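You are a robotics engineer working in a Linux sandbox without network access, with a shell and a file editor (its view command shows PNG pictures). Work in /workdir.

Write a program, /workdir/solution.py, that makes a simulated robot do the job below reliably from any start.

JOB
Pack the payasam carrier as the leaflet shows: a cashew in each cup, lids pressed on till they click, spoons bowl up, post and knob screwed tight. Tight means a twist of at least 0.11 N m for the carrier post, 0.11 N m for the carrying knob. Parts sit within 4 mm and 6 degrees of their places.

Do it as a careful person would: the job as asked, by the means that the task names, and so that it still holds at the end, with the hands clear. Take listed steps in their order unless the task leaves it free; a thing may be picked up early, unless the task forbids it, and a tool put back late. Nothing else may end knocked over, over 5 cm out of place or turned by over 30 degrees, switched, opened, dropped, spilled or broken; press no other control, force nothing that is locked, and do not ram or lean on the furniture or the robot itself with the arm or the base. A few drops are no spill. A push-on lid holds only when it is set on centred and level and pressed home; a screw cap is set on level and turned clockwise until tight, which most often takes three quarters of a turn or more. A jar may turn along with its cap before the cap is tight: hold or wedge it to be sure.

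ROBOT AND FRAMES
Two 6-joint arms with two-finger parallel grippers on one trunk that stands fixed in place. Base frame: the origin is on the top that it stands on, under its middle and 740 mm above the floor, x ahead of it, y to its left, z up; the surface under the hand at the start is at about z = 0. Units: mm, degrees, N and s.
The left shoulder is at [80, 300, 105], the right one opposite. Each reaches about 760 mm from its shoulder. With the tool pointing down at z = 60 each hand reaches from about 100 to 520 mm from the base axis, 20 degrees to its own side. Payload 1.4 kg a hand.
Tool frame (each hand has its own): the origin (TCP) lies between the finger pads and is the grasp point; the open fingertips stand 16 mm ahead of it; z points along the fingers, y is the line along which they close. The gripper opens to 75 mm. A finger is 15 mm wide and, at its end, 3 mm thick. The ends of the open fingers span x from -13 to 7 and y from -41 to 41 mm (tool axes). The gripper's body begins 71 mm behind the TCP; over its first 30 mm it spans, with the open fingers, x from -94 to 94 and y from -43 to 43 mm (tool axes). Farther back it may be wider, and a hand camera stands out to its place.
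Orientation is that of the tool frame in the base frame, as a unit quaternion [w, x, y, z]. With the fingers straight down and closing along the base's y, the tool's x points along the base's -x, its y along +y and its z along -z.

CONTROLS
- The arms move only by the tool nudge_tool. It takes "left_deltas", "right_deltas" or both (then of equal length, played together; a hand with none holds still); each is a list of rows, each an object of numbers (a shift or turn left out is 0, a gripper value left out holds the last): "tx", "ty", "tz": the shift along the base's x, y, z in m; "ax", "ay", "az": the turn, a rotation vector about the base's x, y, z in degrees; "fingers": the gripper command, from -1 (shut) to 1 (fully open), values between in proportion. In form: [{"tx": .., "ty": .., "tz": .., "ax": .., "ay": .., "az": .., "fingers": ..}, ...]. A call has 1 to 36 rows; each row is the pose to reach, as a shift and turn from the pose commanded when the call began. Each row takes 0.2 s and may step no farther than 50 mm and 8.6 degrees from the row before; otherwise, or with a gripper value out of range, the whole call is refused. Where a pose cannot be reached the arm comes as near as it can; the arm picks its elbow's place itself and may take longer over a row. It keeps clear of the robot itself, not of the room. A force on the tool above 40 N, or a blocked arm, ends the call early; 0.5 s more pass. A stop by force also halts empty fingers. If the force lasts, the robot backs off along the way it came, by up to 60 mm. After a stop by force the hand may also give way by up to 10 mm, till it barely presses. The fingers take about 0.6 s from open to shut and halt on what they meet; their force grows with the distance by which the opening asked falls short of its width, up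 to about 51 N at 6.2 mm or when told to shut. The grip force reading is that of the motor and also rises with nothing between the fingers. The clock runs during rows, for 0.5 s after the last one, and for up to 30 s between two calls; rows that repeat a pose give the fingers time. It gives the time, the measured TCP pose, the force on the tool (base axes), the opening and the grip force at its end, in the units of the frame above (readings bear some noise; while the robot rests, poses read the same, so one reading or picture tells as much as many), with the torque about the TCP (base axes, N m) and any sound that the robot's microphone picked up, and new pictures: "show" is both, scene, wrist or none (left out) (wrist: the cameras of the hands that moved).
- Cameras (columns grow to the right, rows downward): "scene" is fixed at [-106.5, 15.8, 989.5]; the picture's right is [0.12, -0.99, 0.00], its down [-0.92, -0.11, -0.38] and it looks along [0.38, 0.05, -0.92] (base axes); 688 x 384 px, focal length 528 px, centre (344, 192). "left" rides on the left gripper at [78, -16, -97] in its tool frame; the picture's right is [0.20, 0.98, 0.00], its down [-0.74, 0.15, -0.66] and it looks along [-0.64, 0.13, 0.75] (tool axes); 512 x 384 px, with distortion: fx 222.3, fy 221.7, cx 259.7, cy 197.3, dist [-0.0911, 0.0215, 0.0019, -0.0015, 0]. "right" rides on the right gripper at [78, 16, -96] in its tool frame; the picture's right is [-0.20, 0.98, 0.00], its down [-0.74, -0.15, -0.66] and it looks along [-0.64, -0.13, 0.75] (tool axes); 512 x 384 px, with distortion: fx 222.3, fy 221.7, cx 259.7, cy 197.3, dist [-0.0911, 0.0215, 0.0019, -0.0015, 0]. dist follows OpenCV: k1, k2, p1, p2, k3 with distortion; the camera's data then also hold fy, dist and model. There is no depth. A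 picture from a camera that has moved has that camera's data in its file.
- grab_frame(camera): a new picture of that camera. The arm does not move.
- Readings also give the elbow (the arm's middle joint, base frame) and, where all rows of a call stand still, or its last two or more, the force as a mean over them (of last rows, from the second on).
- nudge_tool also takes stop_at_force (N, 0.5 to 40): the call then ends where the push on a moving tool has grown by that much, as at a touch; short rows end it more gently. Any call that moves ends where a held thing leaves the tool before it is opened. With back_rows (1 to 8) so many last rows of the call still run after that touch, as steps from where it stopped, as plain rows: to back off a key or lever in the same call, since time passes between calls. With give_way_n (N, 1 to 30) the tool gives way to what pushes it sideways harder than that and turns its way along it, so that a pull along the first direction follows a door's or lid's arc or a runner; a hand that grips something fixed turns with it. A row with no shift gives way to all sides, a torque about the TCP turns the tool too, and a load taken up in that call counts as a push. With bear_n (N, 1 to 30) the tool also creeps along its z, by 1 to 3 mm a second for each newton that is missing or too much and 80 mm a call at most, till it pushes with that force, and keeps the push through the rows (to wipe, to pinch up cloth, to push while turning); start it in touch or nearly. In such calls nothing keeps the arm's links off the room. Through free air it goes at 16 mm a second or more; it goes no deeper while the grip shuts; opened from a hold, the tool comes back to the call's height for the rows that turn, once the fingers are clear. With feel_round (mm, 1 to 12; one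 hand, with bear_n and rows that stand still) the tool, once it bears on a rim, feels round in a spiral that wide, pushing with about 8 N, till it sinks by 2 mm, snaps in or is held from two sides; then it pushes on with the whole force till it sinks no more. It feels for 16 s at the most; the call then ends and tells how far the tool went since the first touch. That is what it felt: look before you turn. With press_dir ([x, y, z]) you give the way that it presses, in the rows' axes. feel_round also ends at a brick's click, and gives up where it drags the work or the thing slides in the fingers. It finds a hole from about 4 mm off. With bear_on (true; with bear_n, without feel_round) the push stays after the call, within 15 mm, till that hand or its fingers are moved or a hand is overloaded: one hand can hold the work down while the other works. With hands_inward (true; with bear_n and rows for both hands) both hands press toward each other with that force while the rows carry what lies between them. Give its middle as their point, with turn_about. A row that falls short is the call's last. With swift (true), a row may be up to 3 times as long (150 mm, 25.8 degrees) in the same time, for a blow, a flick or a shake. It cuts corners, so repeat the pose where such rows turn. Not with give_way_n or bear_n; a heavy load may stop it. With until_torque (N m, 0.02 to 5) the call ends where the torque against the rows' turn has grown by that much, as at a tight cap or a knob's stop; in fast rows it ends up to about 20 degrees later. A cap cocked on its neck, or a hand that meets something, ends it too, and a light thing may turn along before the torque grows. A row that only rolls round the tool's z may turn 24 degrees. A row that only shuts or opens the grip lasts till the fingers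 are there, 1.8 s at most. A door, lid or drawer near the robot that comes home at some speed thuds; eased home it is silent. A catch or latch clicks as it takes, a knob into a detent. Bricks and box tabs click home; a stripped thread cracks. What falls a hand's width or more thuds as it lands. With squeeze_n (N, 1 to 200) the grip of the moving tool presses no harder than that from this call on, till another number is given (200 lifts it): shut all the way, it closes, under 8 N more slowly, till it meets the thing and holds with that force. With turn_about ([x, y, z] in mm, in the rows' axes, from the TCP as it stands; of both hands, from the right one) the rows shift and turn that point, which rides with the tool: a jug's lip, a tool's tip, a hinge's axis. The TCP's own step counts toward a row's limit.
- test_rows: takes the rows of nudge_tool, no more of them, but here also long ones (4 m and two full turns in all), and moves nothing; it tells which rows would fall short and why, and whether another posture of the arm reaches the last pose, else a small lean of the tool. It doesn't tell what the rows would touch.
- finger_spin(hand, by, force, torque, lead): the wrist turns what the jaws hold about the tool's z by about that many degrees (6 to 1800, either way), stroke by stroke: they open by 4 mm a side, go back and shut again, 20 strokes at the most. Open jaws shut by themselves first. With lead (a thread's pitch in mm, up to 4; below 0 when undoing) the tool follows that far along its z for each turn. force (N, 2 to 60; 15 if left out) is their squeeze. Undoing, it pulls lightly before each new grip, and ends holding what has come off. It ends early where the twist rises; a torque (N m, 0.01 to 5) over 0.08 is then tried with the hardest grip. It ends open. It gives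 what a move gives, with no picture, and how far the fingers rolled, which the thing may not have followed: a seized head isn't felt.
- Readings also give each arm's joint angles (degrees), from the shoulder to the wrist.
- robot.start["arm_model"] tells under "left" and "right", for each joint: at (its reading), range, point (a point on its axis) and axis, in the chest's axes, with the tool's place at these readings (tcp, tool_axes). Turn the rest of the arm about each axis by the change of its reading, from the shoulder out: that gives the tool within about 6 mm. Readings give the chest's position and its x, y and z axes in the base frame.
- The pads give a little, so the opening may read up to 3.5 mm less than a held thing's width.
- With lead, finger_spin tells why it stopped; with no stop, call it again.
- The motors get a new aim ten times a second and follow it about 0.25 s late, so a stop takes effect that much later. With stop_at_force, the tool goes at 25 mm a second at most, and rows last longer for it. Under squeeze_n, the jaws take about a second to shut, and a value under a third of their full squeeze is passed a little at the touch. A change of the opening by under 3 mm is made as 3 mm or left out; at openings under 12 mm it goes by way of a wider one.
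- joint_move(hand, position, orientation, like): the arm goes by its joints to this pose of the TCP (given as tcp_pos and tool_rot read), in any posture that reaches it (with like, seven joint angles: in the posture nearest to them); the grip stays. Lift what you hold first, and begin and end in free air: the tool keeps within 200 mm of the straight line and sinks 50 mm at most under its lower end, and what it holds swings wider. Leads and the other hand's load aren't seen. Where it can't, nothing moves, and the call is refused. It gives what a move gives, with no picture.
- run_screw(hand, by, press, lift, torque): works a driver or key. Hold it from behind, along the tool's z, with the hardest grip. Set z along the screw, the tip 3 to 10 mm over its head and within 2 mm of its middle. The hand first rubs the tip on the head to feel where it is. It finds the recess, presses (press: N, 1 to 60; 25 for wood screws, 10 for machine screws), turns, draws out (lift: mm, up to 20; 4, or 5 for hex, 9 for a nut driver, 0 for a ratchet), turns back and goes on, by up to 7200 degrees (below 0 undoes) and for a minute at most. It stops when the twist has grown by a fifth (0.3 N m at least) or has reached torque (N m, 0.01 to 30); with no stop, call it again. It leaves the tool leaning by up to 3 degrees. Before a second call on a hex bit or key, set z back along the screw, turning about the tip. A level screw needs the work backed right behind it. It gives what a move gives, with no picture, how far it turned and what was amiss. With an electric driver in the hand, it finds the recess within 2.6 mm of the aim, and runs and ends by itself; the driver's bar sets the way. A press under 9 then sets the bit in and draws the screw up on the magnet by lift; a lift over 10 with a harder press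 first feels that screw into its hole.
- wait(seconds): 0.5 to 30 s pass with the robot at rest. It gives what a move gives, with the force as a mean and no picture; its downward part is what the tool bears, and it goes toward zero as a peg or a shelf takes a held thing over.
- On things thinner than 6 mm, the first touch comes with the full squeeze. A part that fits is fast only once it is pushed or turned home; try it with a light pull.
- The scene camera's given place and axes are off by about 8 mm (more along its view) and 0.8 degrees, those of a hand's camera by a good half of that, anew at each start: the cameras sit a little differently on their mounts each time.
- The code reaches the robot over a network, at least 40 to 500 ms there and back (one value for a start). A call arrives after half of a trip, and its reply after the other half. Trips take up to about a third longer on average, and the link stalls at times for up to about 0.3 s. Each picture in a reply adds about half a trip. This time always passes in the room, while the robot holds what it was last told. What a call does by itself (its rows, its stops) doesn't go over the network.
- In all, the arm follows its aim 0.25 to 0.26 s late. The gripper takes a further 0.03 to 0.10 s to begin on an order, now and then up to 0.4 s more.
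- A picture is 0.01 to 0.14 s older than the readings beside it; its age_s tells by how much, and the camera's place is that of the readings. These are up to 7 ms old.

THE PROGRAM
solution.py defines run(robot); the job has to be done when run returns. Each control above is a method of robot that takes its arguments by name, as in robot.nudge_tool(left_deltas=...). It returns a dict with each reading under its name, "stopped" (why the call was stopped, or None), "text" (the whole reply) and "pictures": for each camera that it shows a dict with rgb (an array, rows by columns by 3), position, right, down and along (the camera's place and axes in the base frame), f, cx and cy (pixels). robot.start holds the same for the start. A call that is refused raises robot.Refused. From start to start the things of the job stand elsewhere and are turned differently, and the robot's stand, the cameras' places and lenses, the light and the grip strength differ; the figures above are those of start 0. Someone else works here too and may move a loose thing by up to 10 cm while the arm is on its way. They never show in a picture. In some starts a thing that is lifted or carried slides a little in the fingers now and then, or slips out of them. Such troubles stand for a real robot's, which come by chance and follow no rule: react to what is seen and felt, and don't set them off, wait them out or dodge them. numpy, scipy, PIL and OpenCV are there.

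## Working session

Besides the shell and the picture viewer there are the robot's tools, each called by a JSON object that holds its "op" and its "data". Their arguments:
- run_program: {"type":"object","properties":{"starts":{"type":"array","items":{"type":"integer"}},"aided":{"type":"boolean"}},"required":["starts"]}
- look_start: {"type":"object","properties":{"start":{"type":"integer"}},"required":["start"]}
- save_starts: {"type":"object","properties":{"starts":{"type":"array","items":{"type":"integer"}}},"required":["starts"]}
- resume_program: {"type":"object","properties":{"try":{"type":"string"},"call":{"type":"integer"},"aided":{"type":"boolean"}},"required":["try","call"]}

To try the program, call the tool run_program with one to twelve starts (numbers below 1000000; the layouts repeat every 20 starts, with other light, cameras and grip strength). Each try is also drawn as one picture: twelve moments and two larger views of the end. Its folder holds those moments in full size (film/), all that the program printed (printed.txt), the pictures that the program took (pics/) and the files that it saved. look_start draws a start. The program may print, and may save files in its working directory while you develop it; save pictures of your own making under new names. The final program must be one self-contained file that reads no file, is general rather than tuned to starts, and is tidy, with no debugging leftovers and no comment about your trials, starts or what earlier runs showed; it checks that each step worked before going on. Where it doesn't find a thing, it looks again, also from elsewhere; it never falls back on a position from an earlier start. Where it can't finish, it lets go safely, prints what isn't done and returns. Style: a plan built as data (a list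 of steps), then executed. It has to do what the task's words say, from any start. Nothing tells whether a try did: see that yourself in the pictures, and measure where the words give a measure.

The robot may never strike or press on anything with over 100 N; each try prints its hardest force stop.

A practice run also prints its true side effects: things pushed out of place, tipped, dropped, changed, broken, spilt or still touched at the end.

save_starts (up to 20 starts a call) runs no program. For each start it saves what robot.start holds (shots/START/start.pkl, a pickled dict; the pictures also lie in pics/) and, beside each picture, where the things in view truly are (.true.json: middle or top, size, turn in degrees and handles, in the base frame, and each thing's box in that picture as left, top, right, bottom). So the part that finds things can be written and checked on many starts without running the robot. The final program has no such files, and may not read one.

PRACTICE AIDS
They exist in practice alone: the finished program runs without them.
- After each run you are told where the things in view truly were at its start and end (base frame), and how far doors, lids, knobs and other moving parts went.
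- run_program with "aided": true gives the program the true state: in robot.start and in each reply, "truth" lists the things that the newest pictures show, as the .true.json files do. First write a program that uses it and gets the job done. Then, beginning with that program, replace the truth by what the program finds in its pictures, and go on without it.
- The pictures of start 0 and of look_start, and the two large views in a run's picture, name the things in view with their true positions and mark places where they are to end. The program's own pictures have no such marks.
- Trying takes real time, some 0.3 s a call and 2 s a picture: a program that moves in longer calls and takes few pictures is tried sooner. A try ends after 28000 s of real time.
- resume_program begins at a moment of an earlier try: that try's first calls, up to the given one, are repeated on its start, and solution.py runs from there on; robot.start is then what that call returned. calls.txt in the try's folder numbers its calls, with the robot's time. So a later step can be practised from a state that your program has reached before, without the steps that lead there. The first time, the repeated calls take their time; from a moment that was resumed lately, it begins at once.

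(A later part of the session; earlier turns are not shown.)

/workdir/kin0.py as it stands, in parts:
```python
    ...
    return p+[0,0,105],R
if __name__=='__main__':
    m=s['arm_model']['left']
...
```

View /workdir/runs/003_start0/film.png

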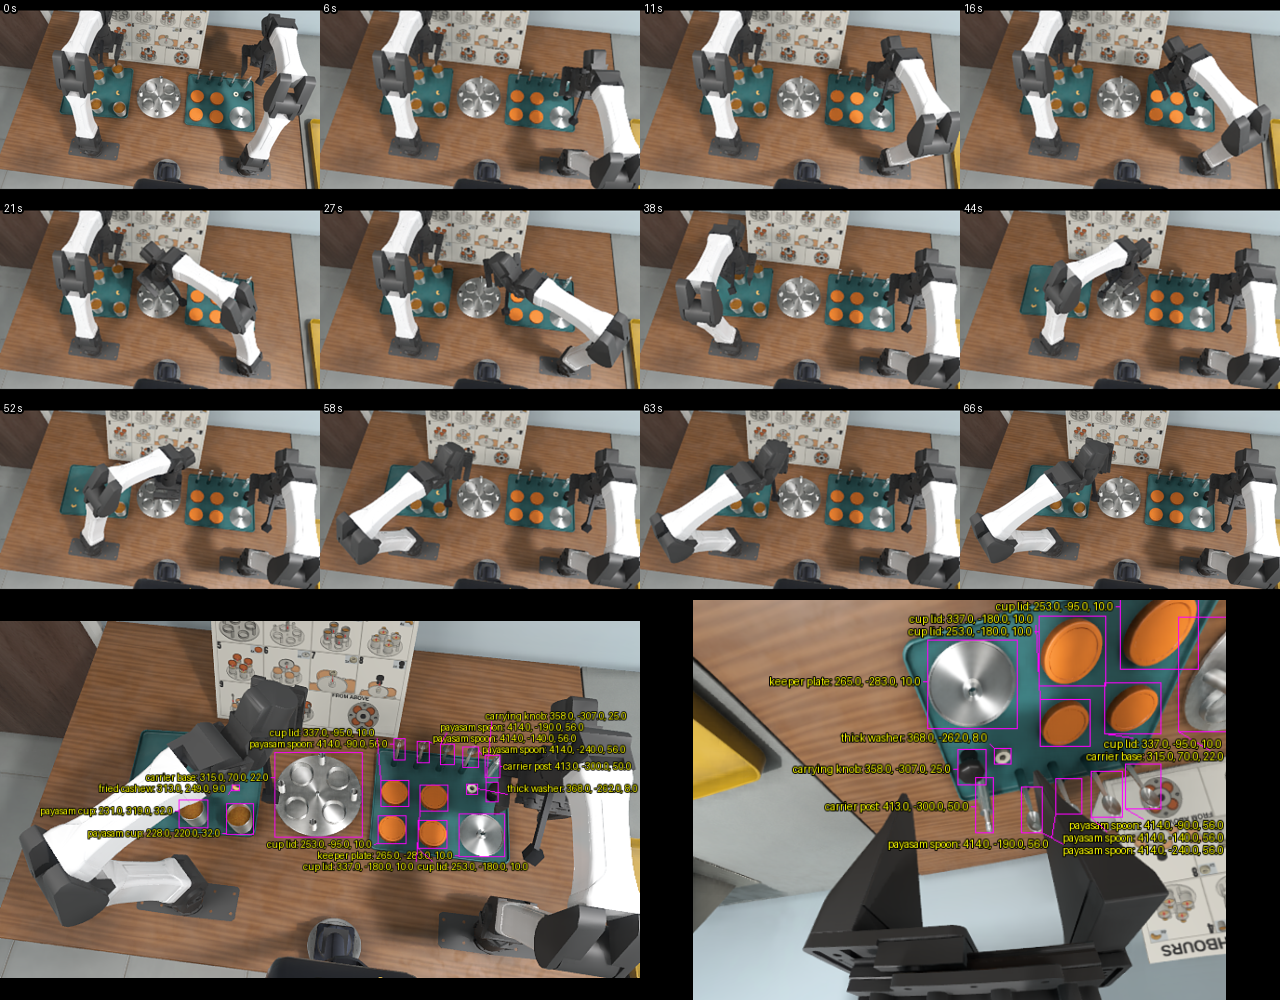

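```bash
cd /workdir; cat > dev/mont.py <<'E'
import sys,cv2,numpy as np,glob,os
def mont(files,out,cols=3,scale=1,rot=True):
    ims=[]
    for f in files:
        im=cv2.imread(f) if isinstance(f,str) else f
        if rot and im.shape[1]==512: im=im[::-1,::-1]
        im=cv2.resize(im,None,fx=scale,fy=scale,interpolation=cv2.INTER_CUBIC if scale>1 else cv2.INTER_AREA) if scale!=1 else im.copy()
        if isinstance(f,str): cv2.putText(im,os.path.basename(f)[:-4],(5,18),0,.6,(0,0,255),2)
        ims.append(im)
    H=max(i.shape[0] for i in ims);W=max(i.shape[1] for i in ims)
    ims=[cv2.copyMakeBorder(i,0,H-i.shape[0],0,W-i.shape[1],0) for i in ims]
    while len(ims)%cols: ims.append(np.zeros_like(ims[0]))
    cv2.imwrite(out,np.vstack([np.hstack(ims[i:i+cols]) for i in range(0,len(ims),cols)]))
if __name__=='__main__':
    d=sys.argv[1]; cols=int(sys.argv[2]); sc=float(sys.argv[3])
    fs=[]
    for a in sys.argv[4:]: fs+=sorted(glob.glob(f'{d}/pics/{a}*.png'))
    mont(fs,'v/m.png',cols,sc)
E
python3 dev/mont.py runs/003_start0 3 1 006 010 013 017 020 024 027 031 034; cp v/m.png v/a.png;python3 dev/mont.py runs/003_start0 3 1 046 049 053 056 060 063 067 070 080; cp v/m.png v/b.png; python3 dev/mont.py runs/003_start0 2 1.6 038 041 074 077
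```

```text
(no output)
```

View /workdir/v/a.png

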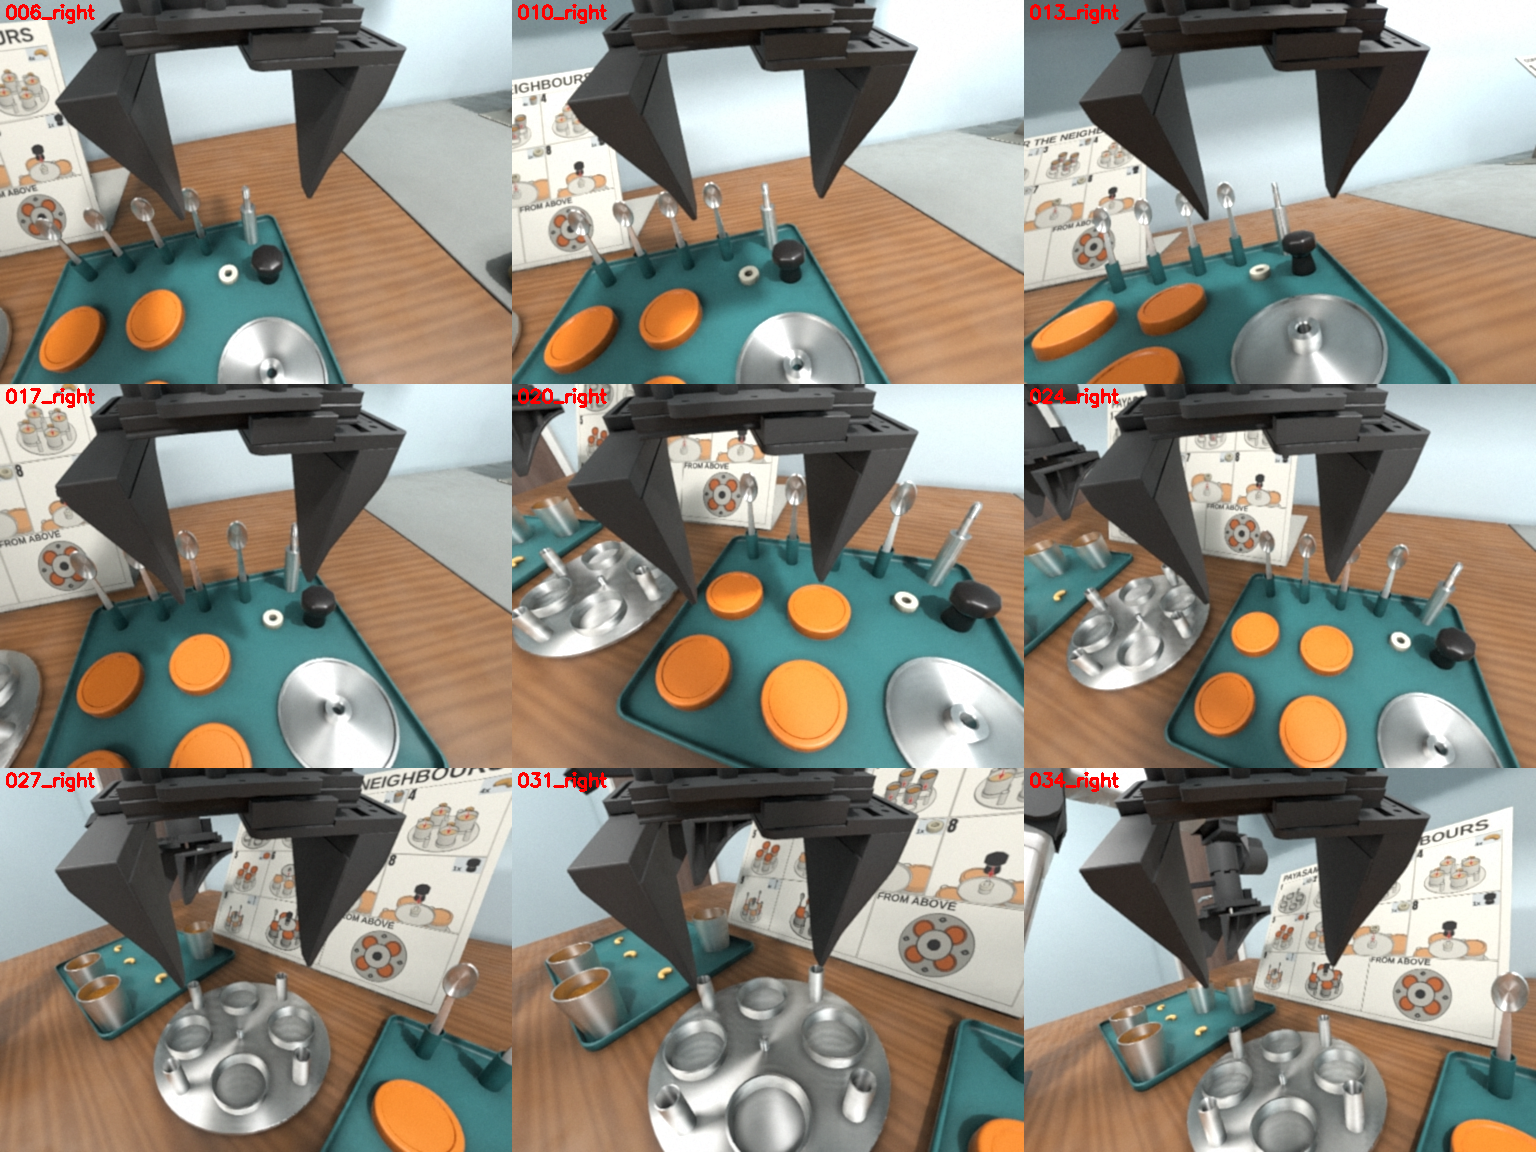

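View /workdir/v/b.png

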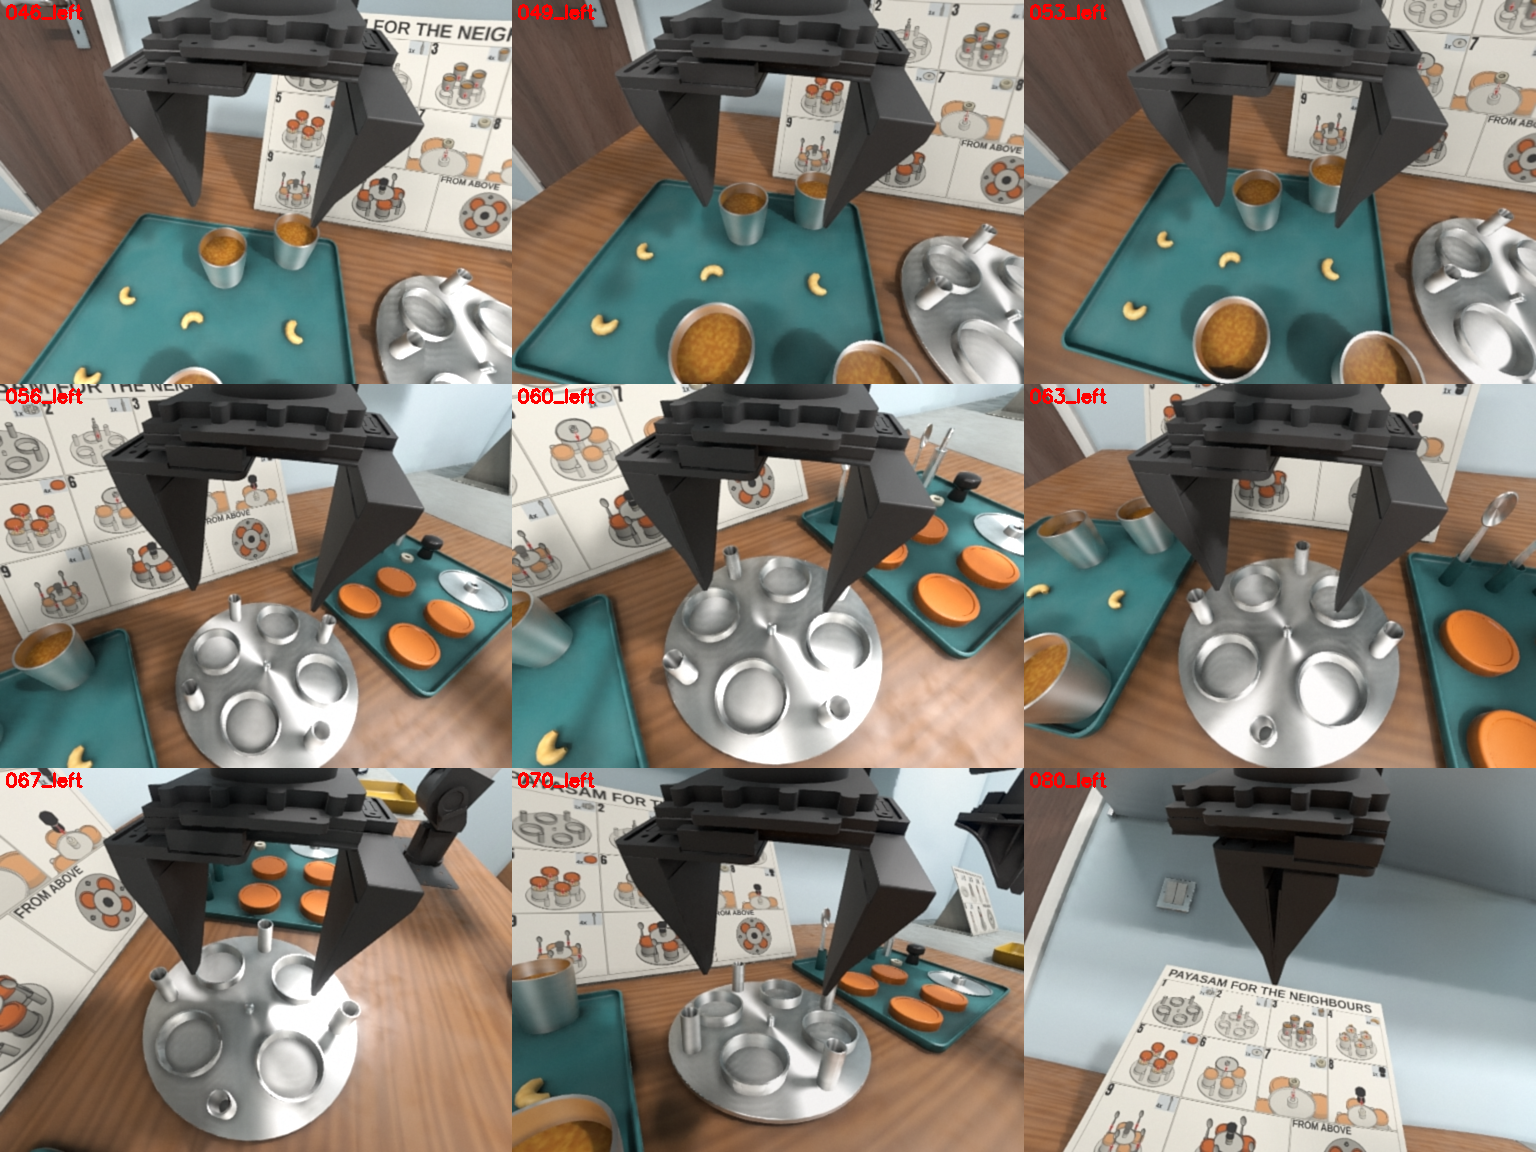

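View /workdir/v/m.png

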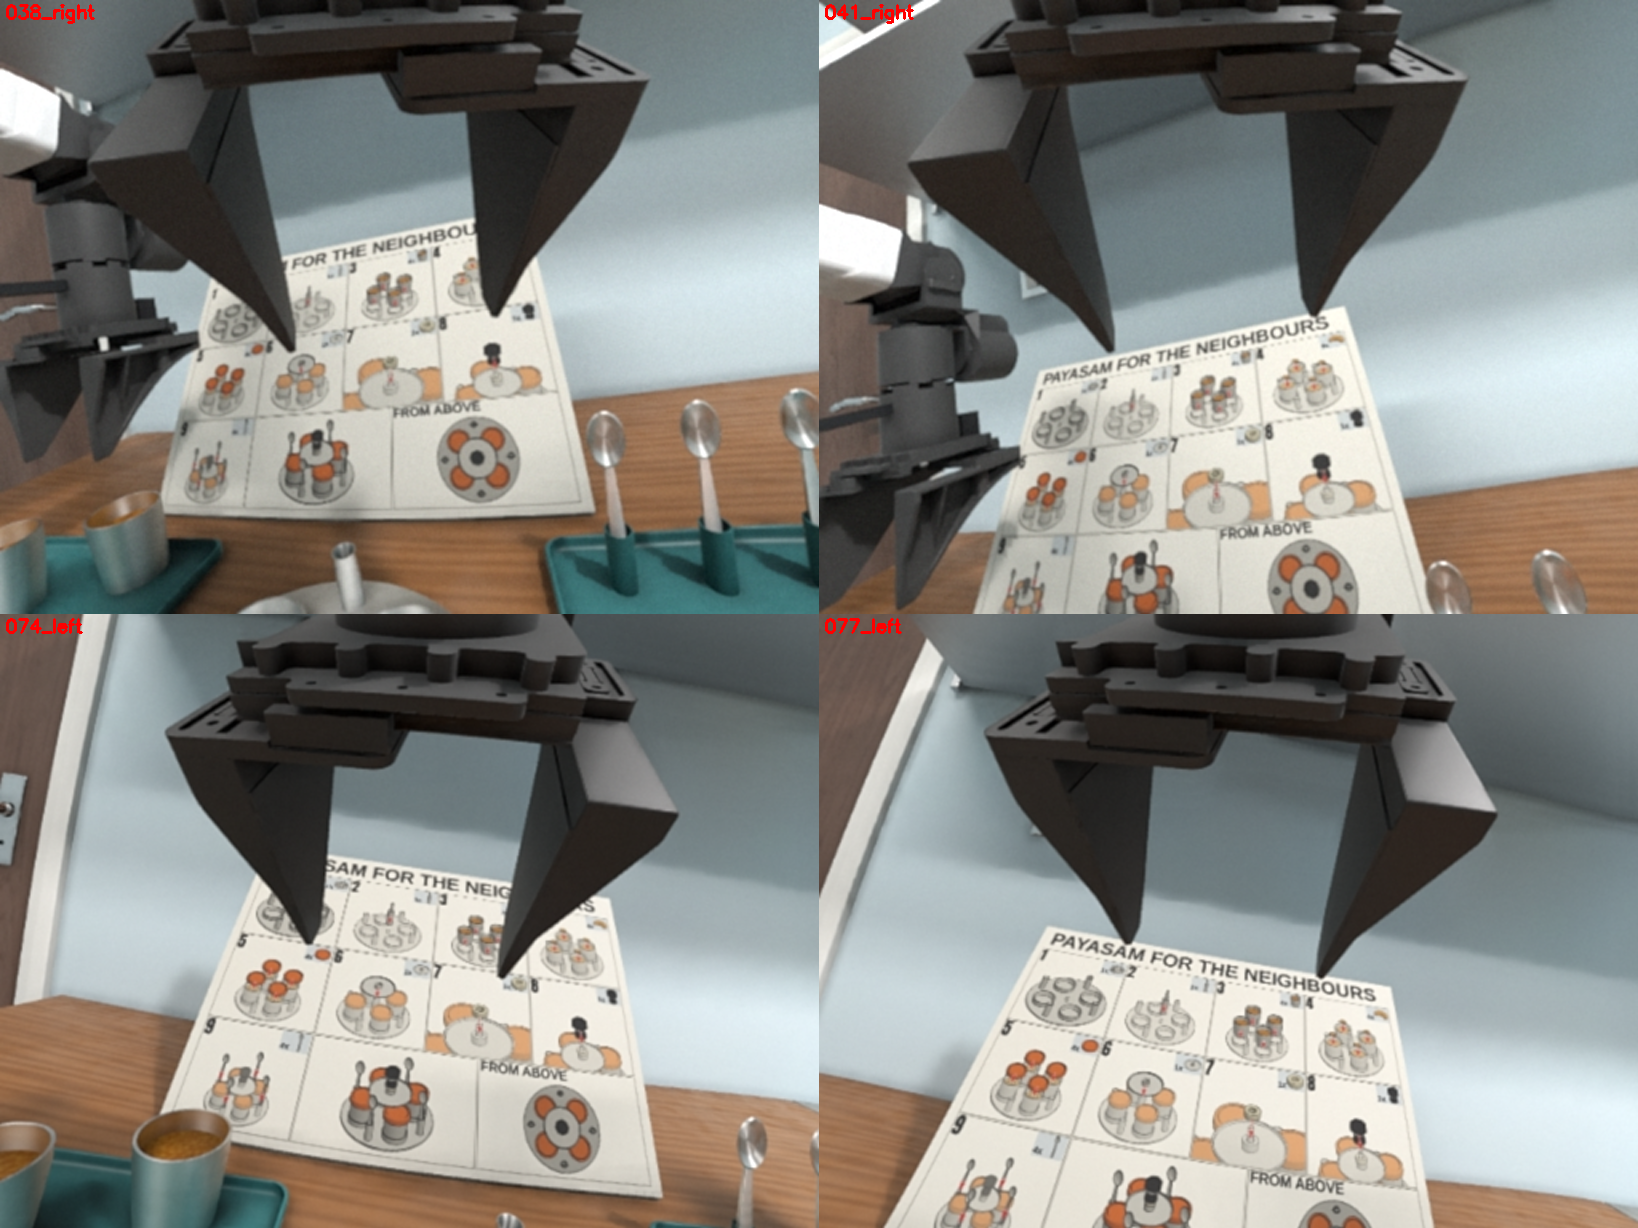

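```bash
cd /workdir; cat > dev/crop.py <<'E'
import sys,cv2,numpy as np,glob
sys.path.insert(0,'dev')
from mont import mont
def crop(f,x0,y0,x1,y1,s,rot=True):
    im=cv2.imread(f)
    if rot and im.shape[1]==512: im=im[::-1,::-1]
    return cv2.resize(im[y0:y1,x0:x1],None,fx=s,fy=s,interpolation=cv2.INTER_CUBIC)
E
python3 - <<'E'
import sys; sys.path.insert(0,'/workdir/dev')
from crop import *
d='/workdir/runs/003_start0/pics/'
mont([crop(d+'031_right.png',370,120,490,230,5),crop(d+'067_left.png',0,90,140,200,4.5),crop(d+'046_left.png',260,150,420,240,4),crop(d+'020_right.png',350,85,512,260,3.6),crop(d+'013_right.png',170,170,340,380,3),crop(d+'034_right.png',430,190,512,350,4)],'/workdir/v/m.png',3,rot=False)
E
```

```text
(no output)
```

View /workdir/v/m.png

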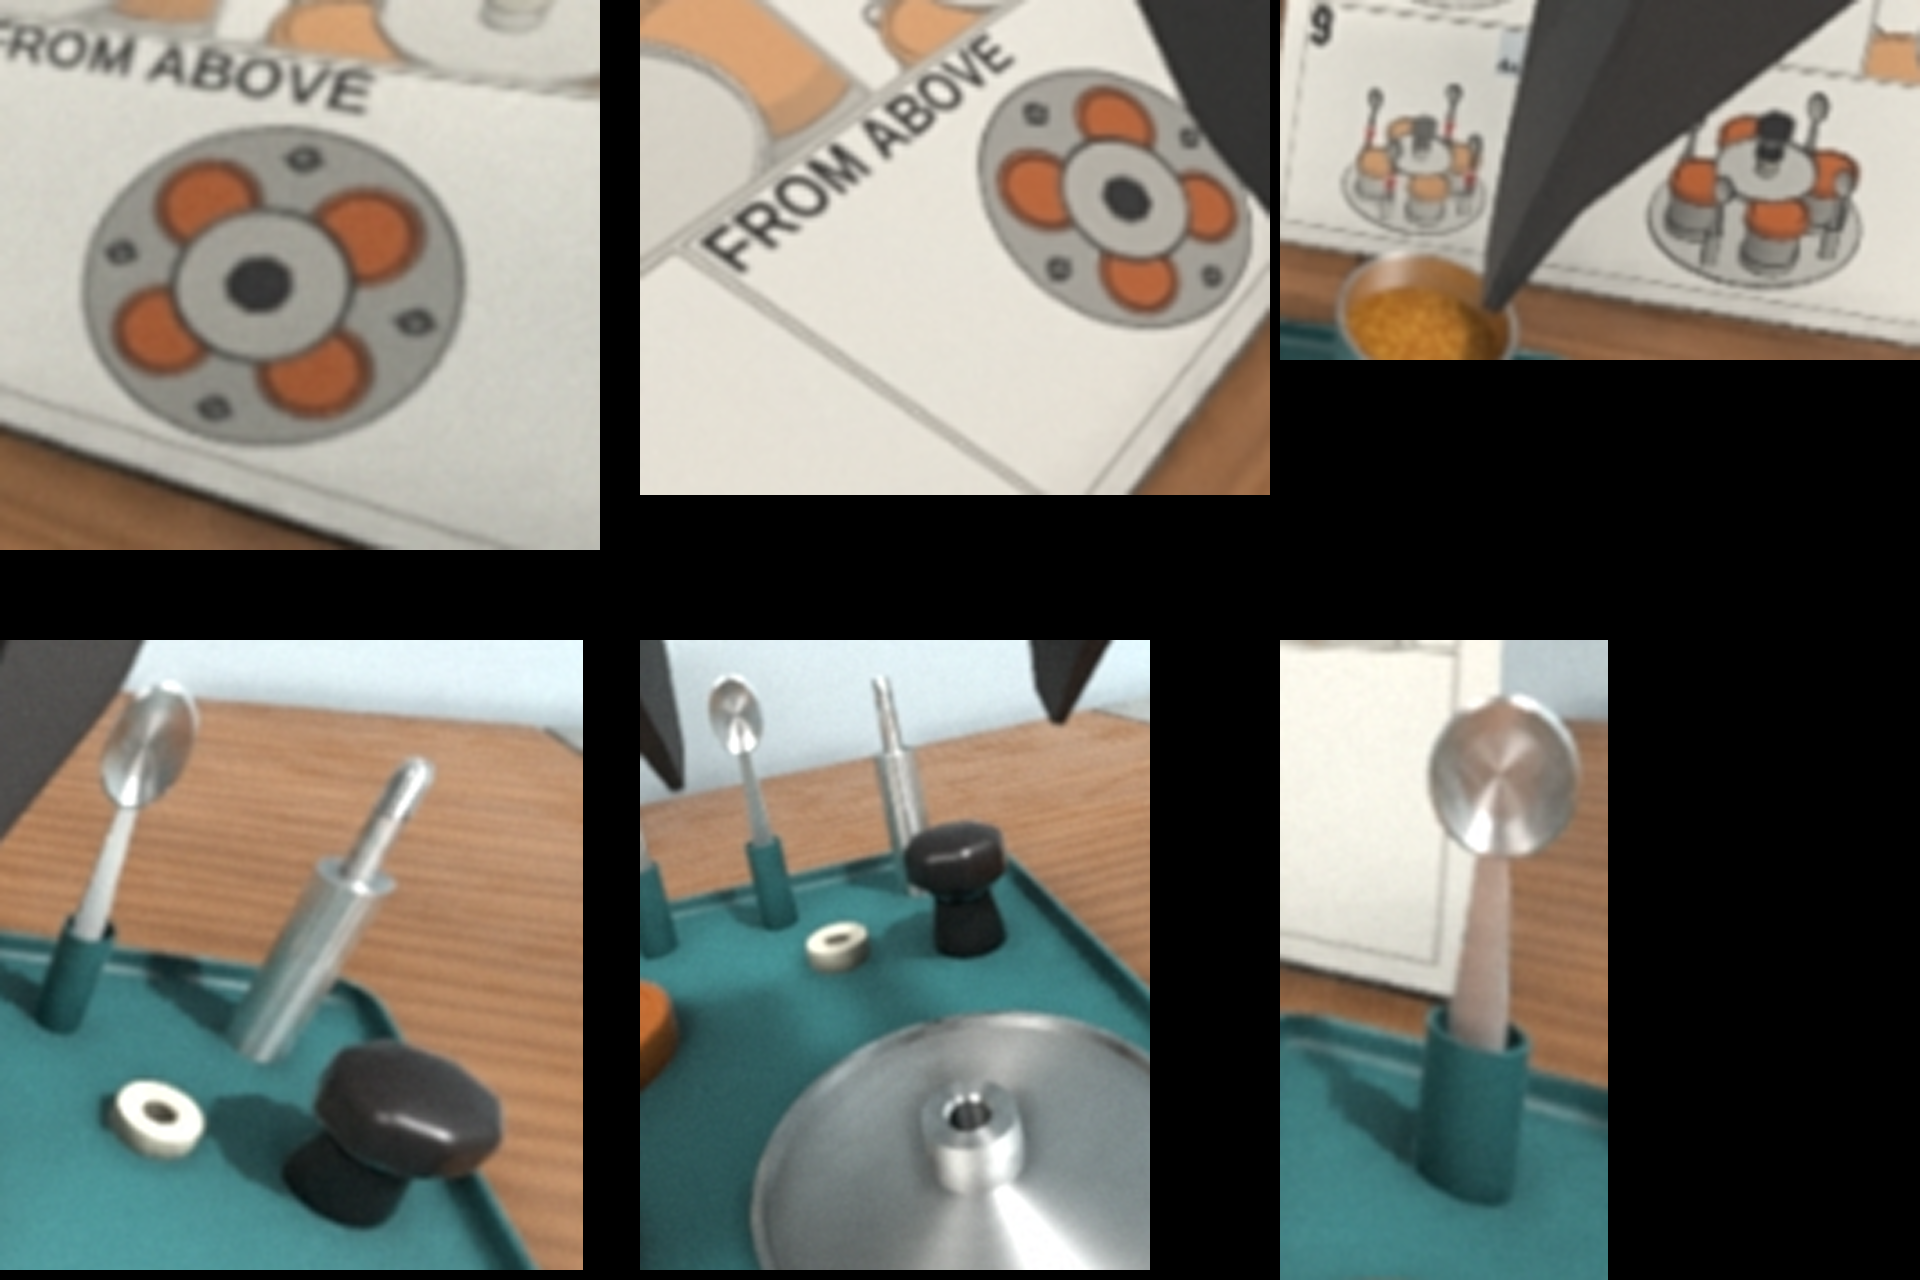

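```bash
cd /workdir; cat > dev/vis0.py <<'E'
import numpy as np, cv2, pickle
from scipy.spatial.transform import Rotation as Rot
def Rv(v): return Rot.from_rotvec(np.asarray(v,float),degrees=True).as_matrix()
def rv(R): return Rot.from_matrix(R).as_rotvec(degrees=True)
def T(R=np.eye(3),p=(0,0,0)):
    M=np.eye(4);M[:3,:3]=R;M[:3,3]=p;return M
def inv(M): return T(M[:3,:3].T,-M[:3,:3].T@M[:3,3])
def ap(M,P): return np.asarray(P,float)@M[:3,:3].T+M[:3,3]
def ortho(R):
    u,_,v=np.linalg.svd(R);return u@v
def campose(p): return T(ortho(np.c_[p['right'],p['down'],p['along']]),p['position'])
def proj(p,C):
    z=np.maximum(C[...,2],1e-3);x=C[...,0]/z;y=C[...,1]/z
    k1,k2,p1,p2,k3=p.get('dist',[0]*5)
    r2=np.minimum(x*x+y*y,4);d=1+k1*r2+k2*r2*r2
    xd=x*d+2*p1*x*y+p2*(r2+2*x*x);yd=y*d+p1*(r2+2*y*y)+2*p2*x*y
    return np.stack([p['f']*xd+p['cx'],p.get('fy',p['f'])*yd+p['cy']],-1)
def circ(c,r,n=72):
    a=np.linspace(0,2*np.pi,n,endpoint=False)
    return np.c_[c[0]+r*np.cos(a),c[1]+r*np.sin(a),np.full(n,c[2])]
def load(run):
    st,log=pickle.load(open(f'/workdir/runs/{run}/log.pkl','rb'))
    return st,[(kw,rep['pictures'][kw['c']],rep.get('truth')) for n,kw,rep in log if n=='pic'],log
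def show(p,uvs,s=3,cols=None,box=None):
    im=cv2.resize(p['rgb'][:,:,::-1],None,fx=s,fy=s,interpolation=cv2.INTER_CUBIC)
    for k,uv in enumerate(uvs):
        for u,v in uv:
            if abs(u)<2000 and abs(v)<2000: cv2.circle(im,(int((u+.5)*s*16-8),int((v+.5)*s*16-8)),12,(cols or [(0,0,255),(0,255,0),(255,0,0),(255,0,255)])[k%4],-1,cv2.LINE_AA,4)
    im=im[::-1,::-1] if p['rgb'].shape[1]==512 else im
    if box: im=im[box[1]*s:box[3]*s,box[0]*s:box[2]*s]
    return im.copy()
E
python3 - <<'E'
import sys; sys.path.insert(0,'/workdir/dev')
from vis0 import *
from mont import mont
st,pics,log=load('003_start0')
seen={}
for kw,p,tr in pics:
    for t in tr: seen[(t['name'],tuple(t['centre']))]=t
for k,t in seen.items():
    if 'post' in k[0] or 'knob' in k[0] or 'tray' in k[0]: print(t)
print(set(k[0] for k in seen))
ims=[]
for i in [6,8,16,18]:
    kw,p,tr=pics[i]
    M=inv(campose(p))
    P=[circ((315,70,4),96)]
    for sx in(-1,1):
        for sy in (-1,1): P.append(circ((315+sx*40,70+sy*40,16),26))
    for a in range(4): P.append(circ((315+78*np.cos(a*np.pi/2),70+78*np.sin(a*np.pi/2),43),7,12))
    for x in (253,337):
        for y in (-95,-180): P.append(circ((x,y,17),29.5))
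    ims.append(show(p,[proj(p,ap(M,np.vstack(P)))],2))
mont(ims,'/workdir/v/m.png',2,rot=False)
E
```

```text
{'keeper plate', 'cup lid', 'fried cashew', 'payasam spoon', 'thick washer', 'payasam cup', 'carrier base'}
```

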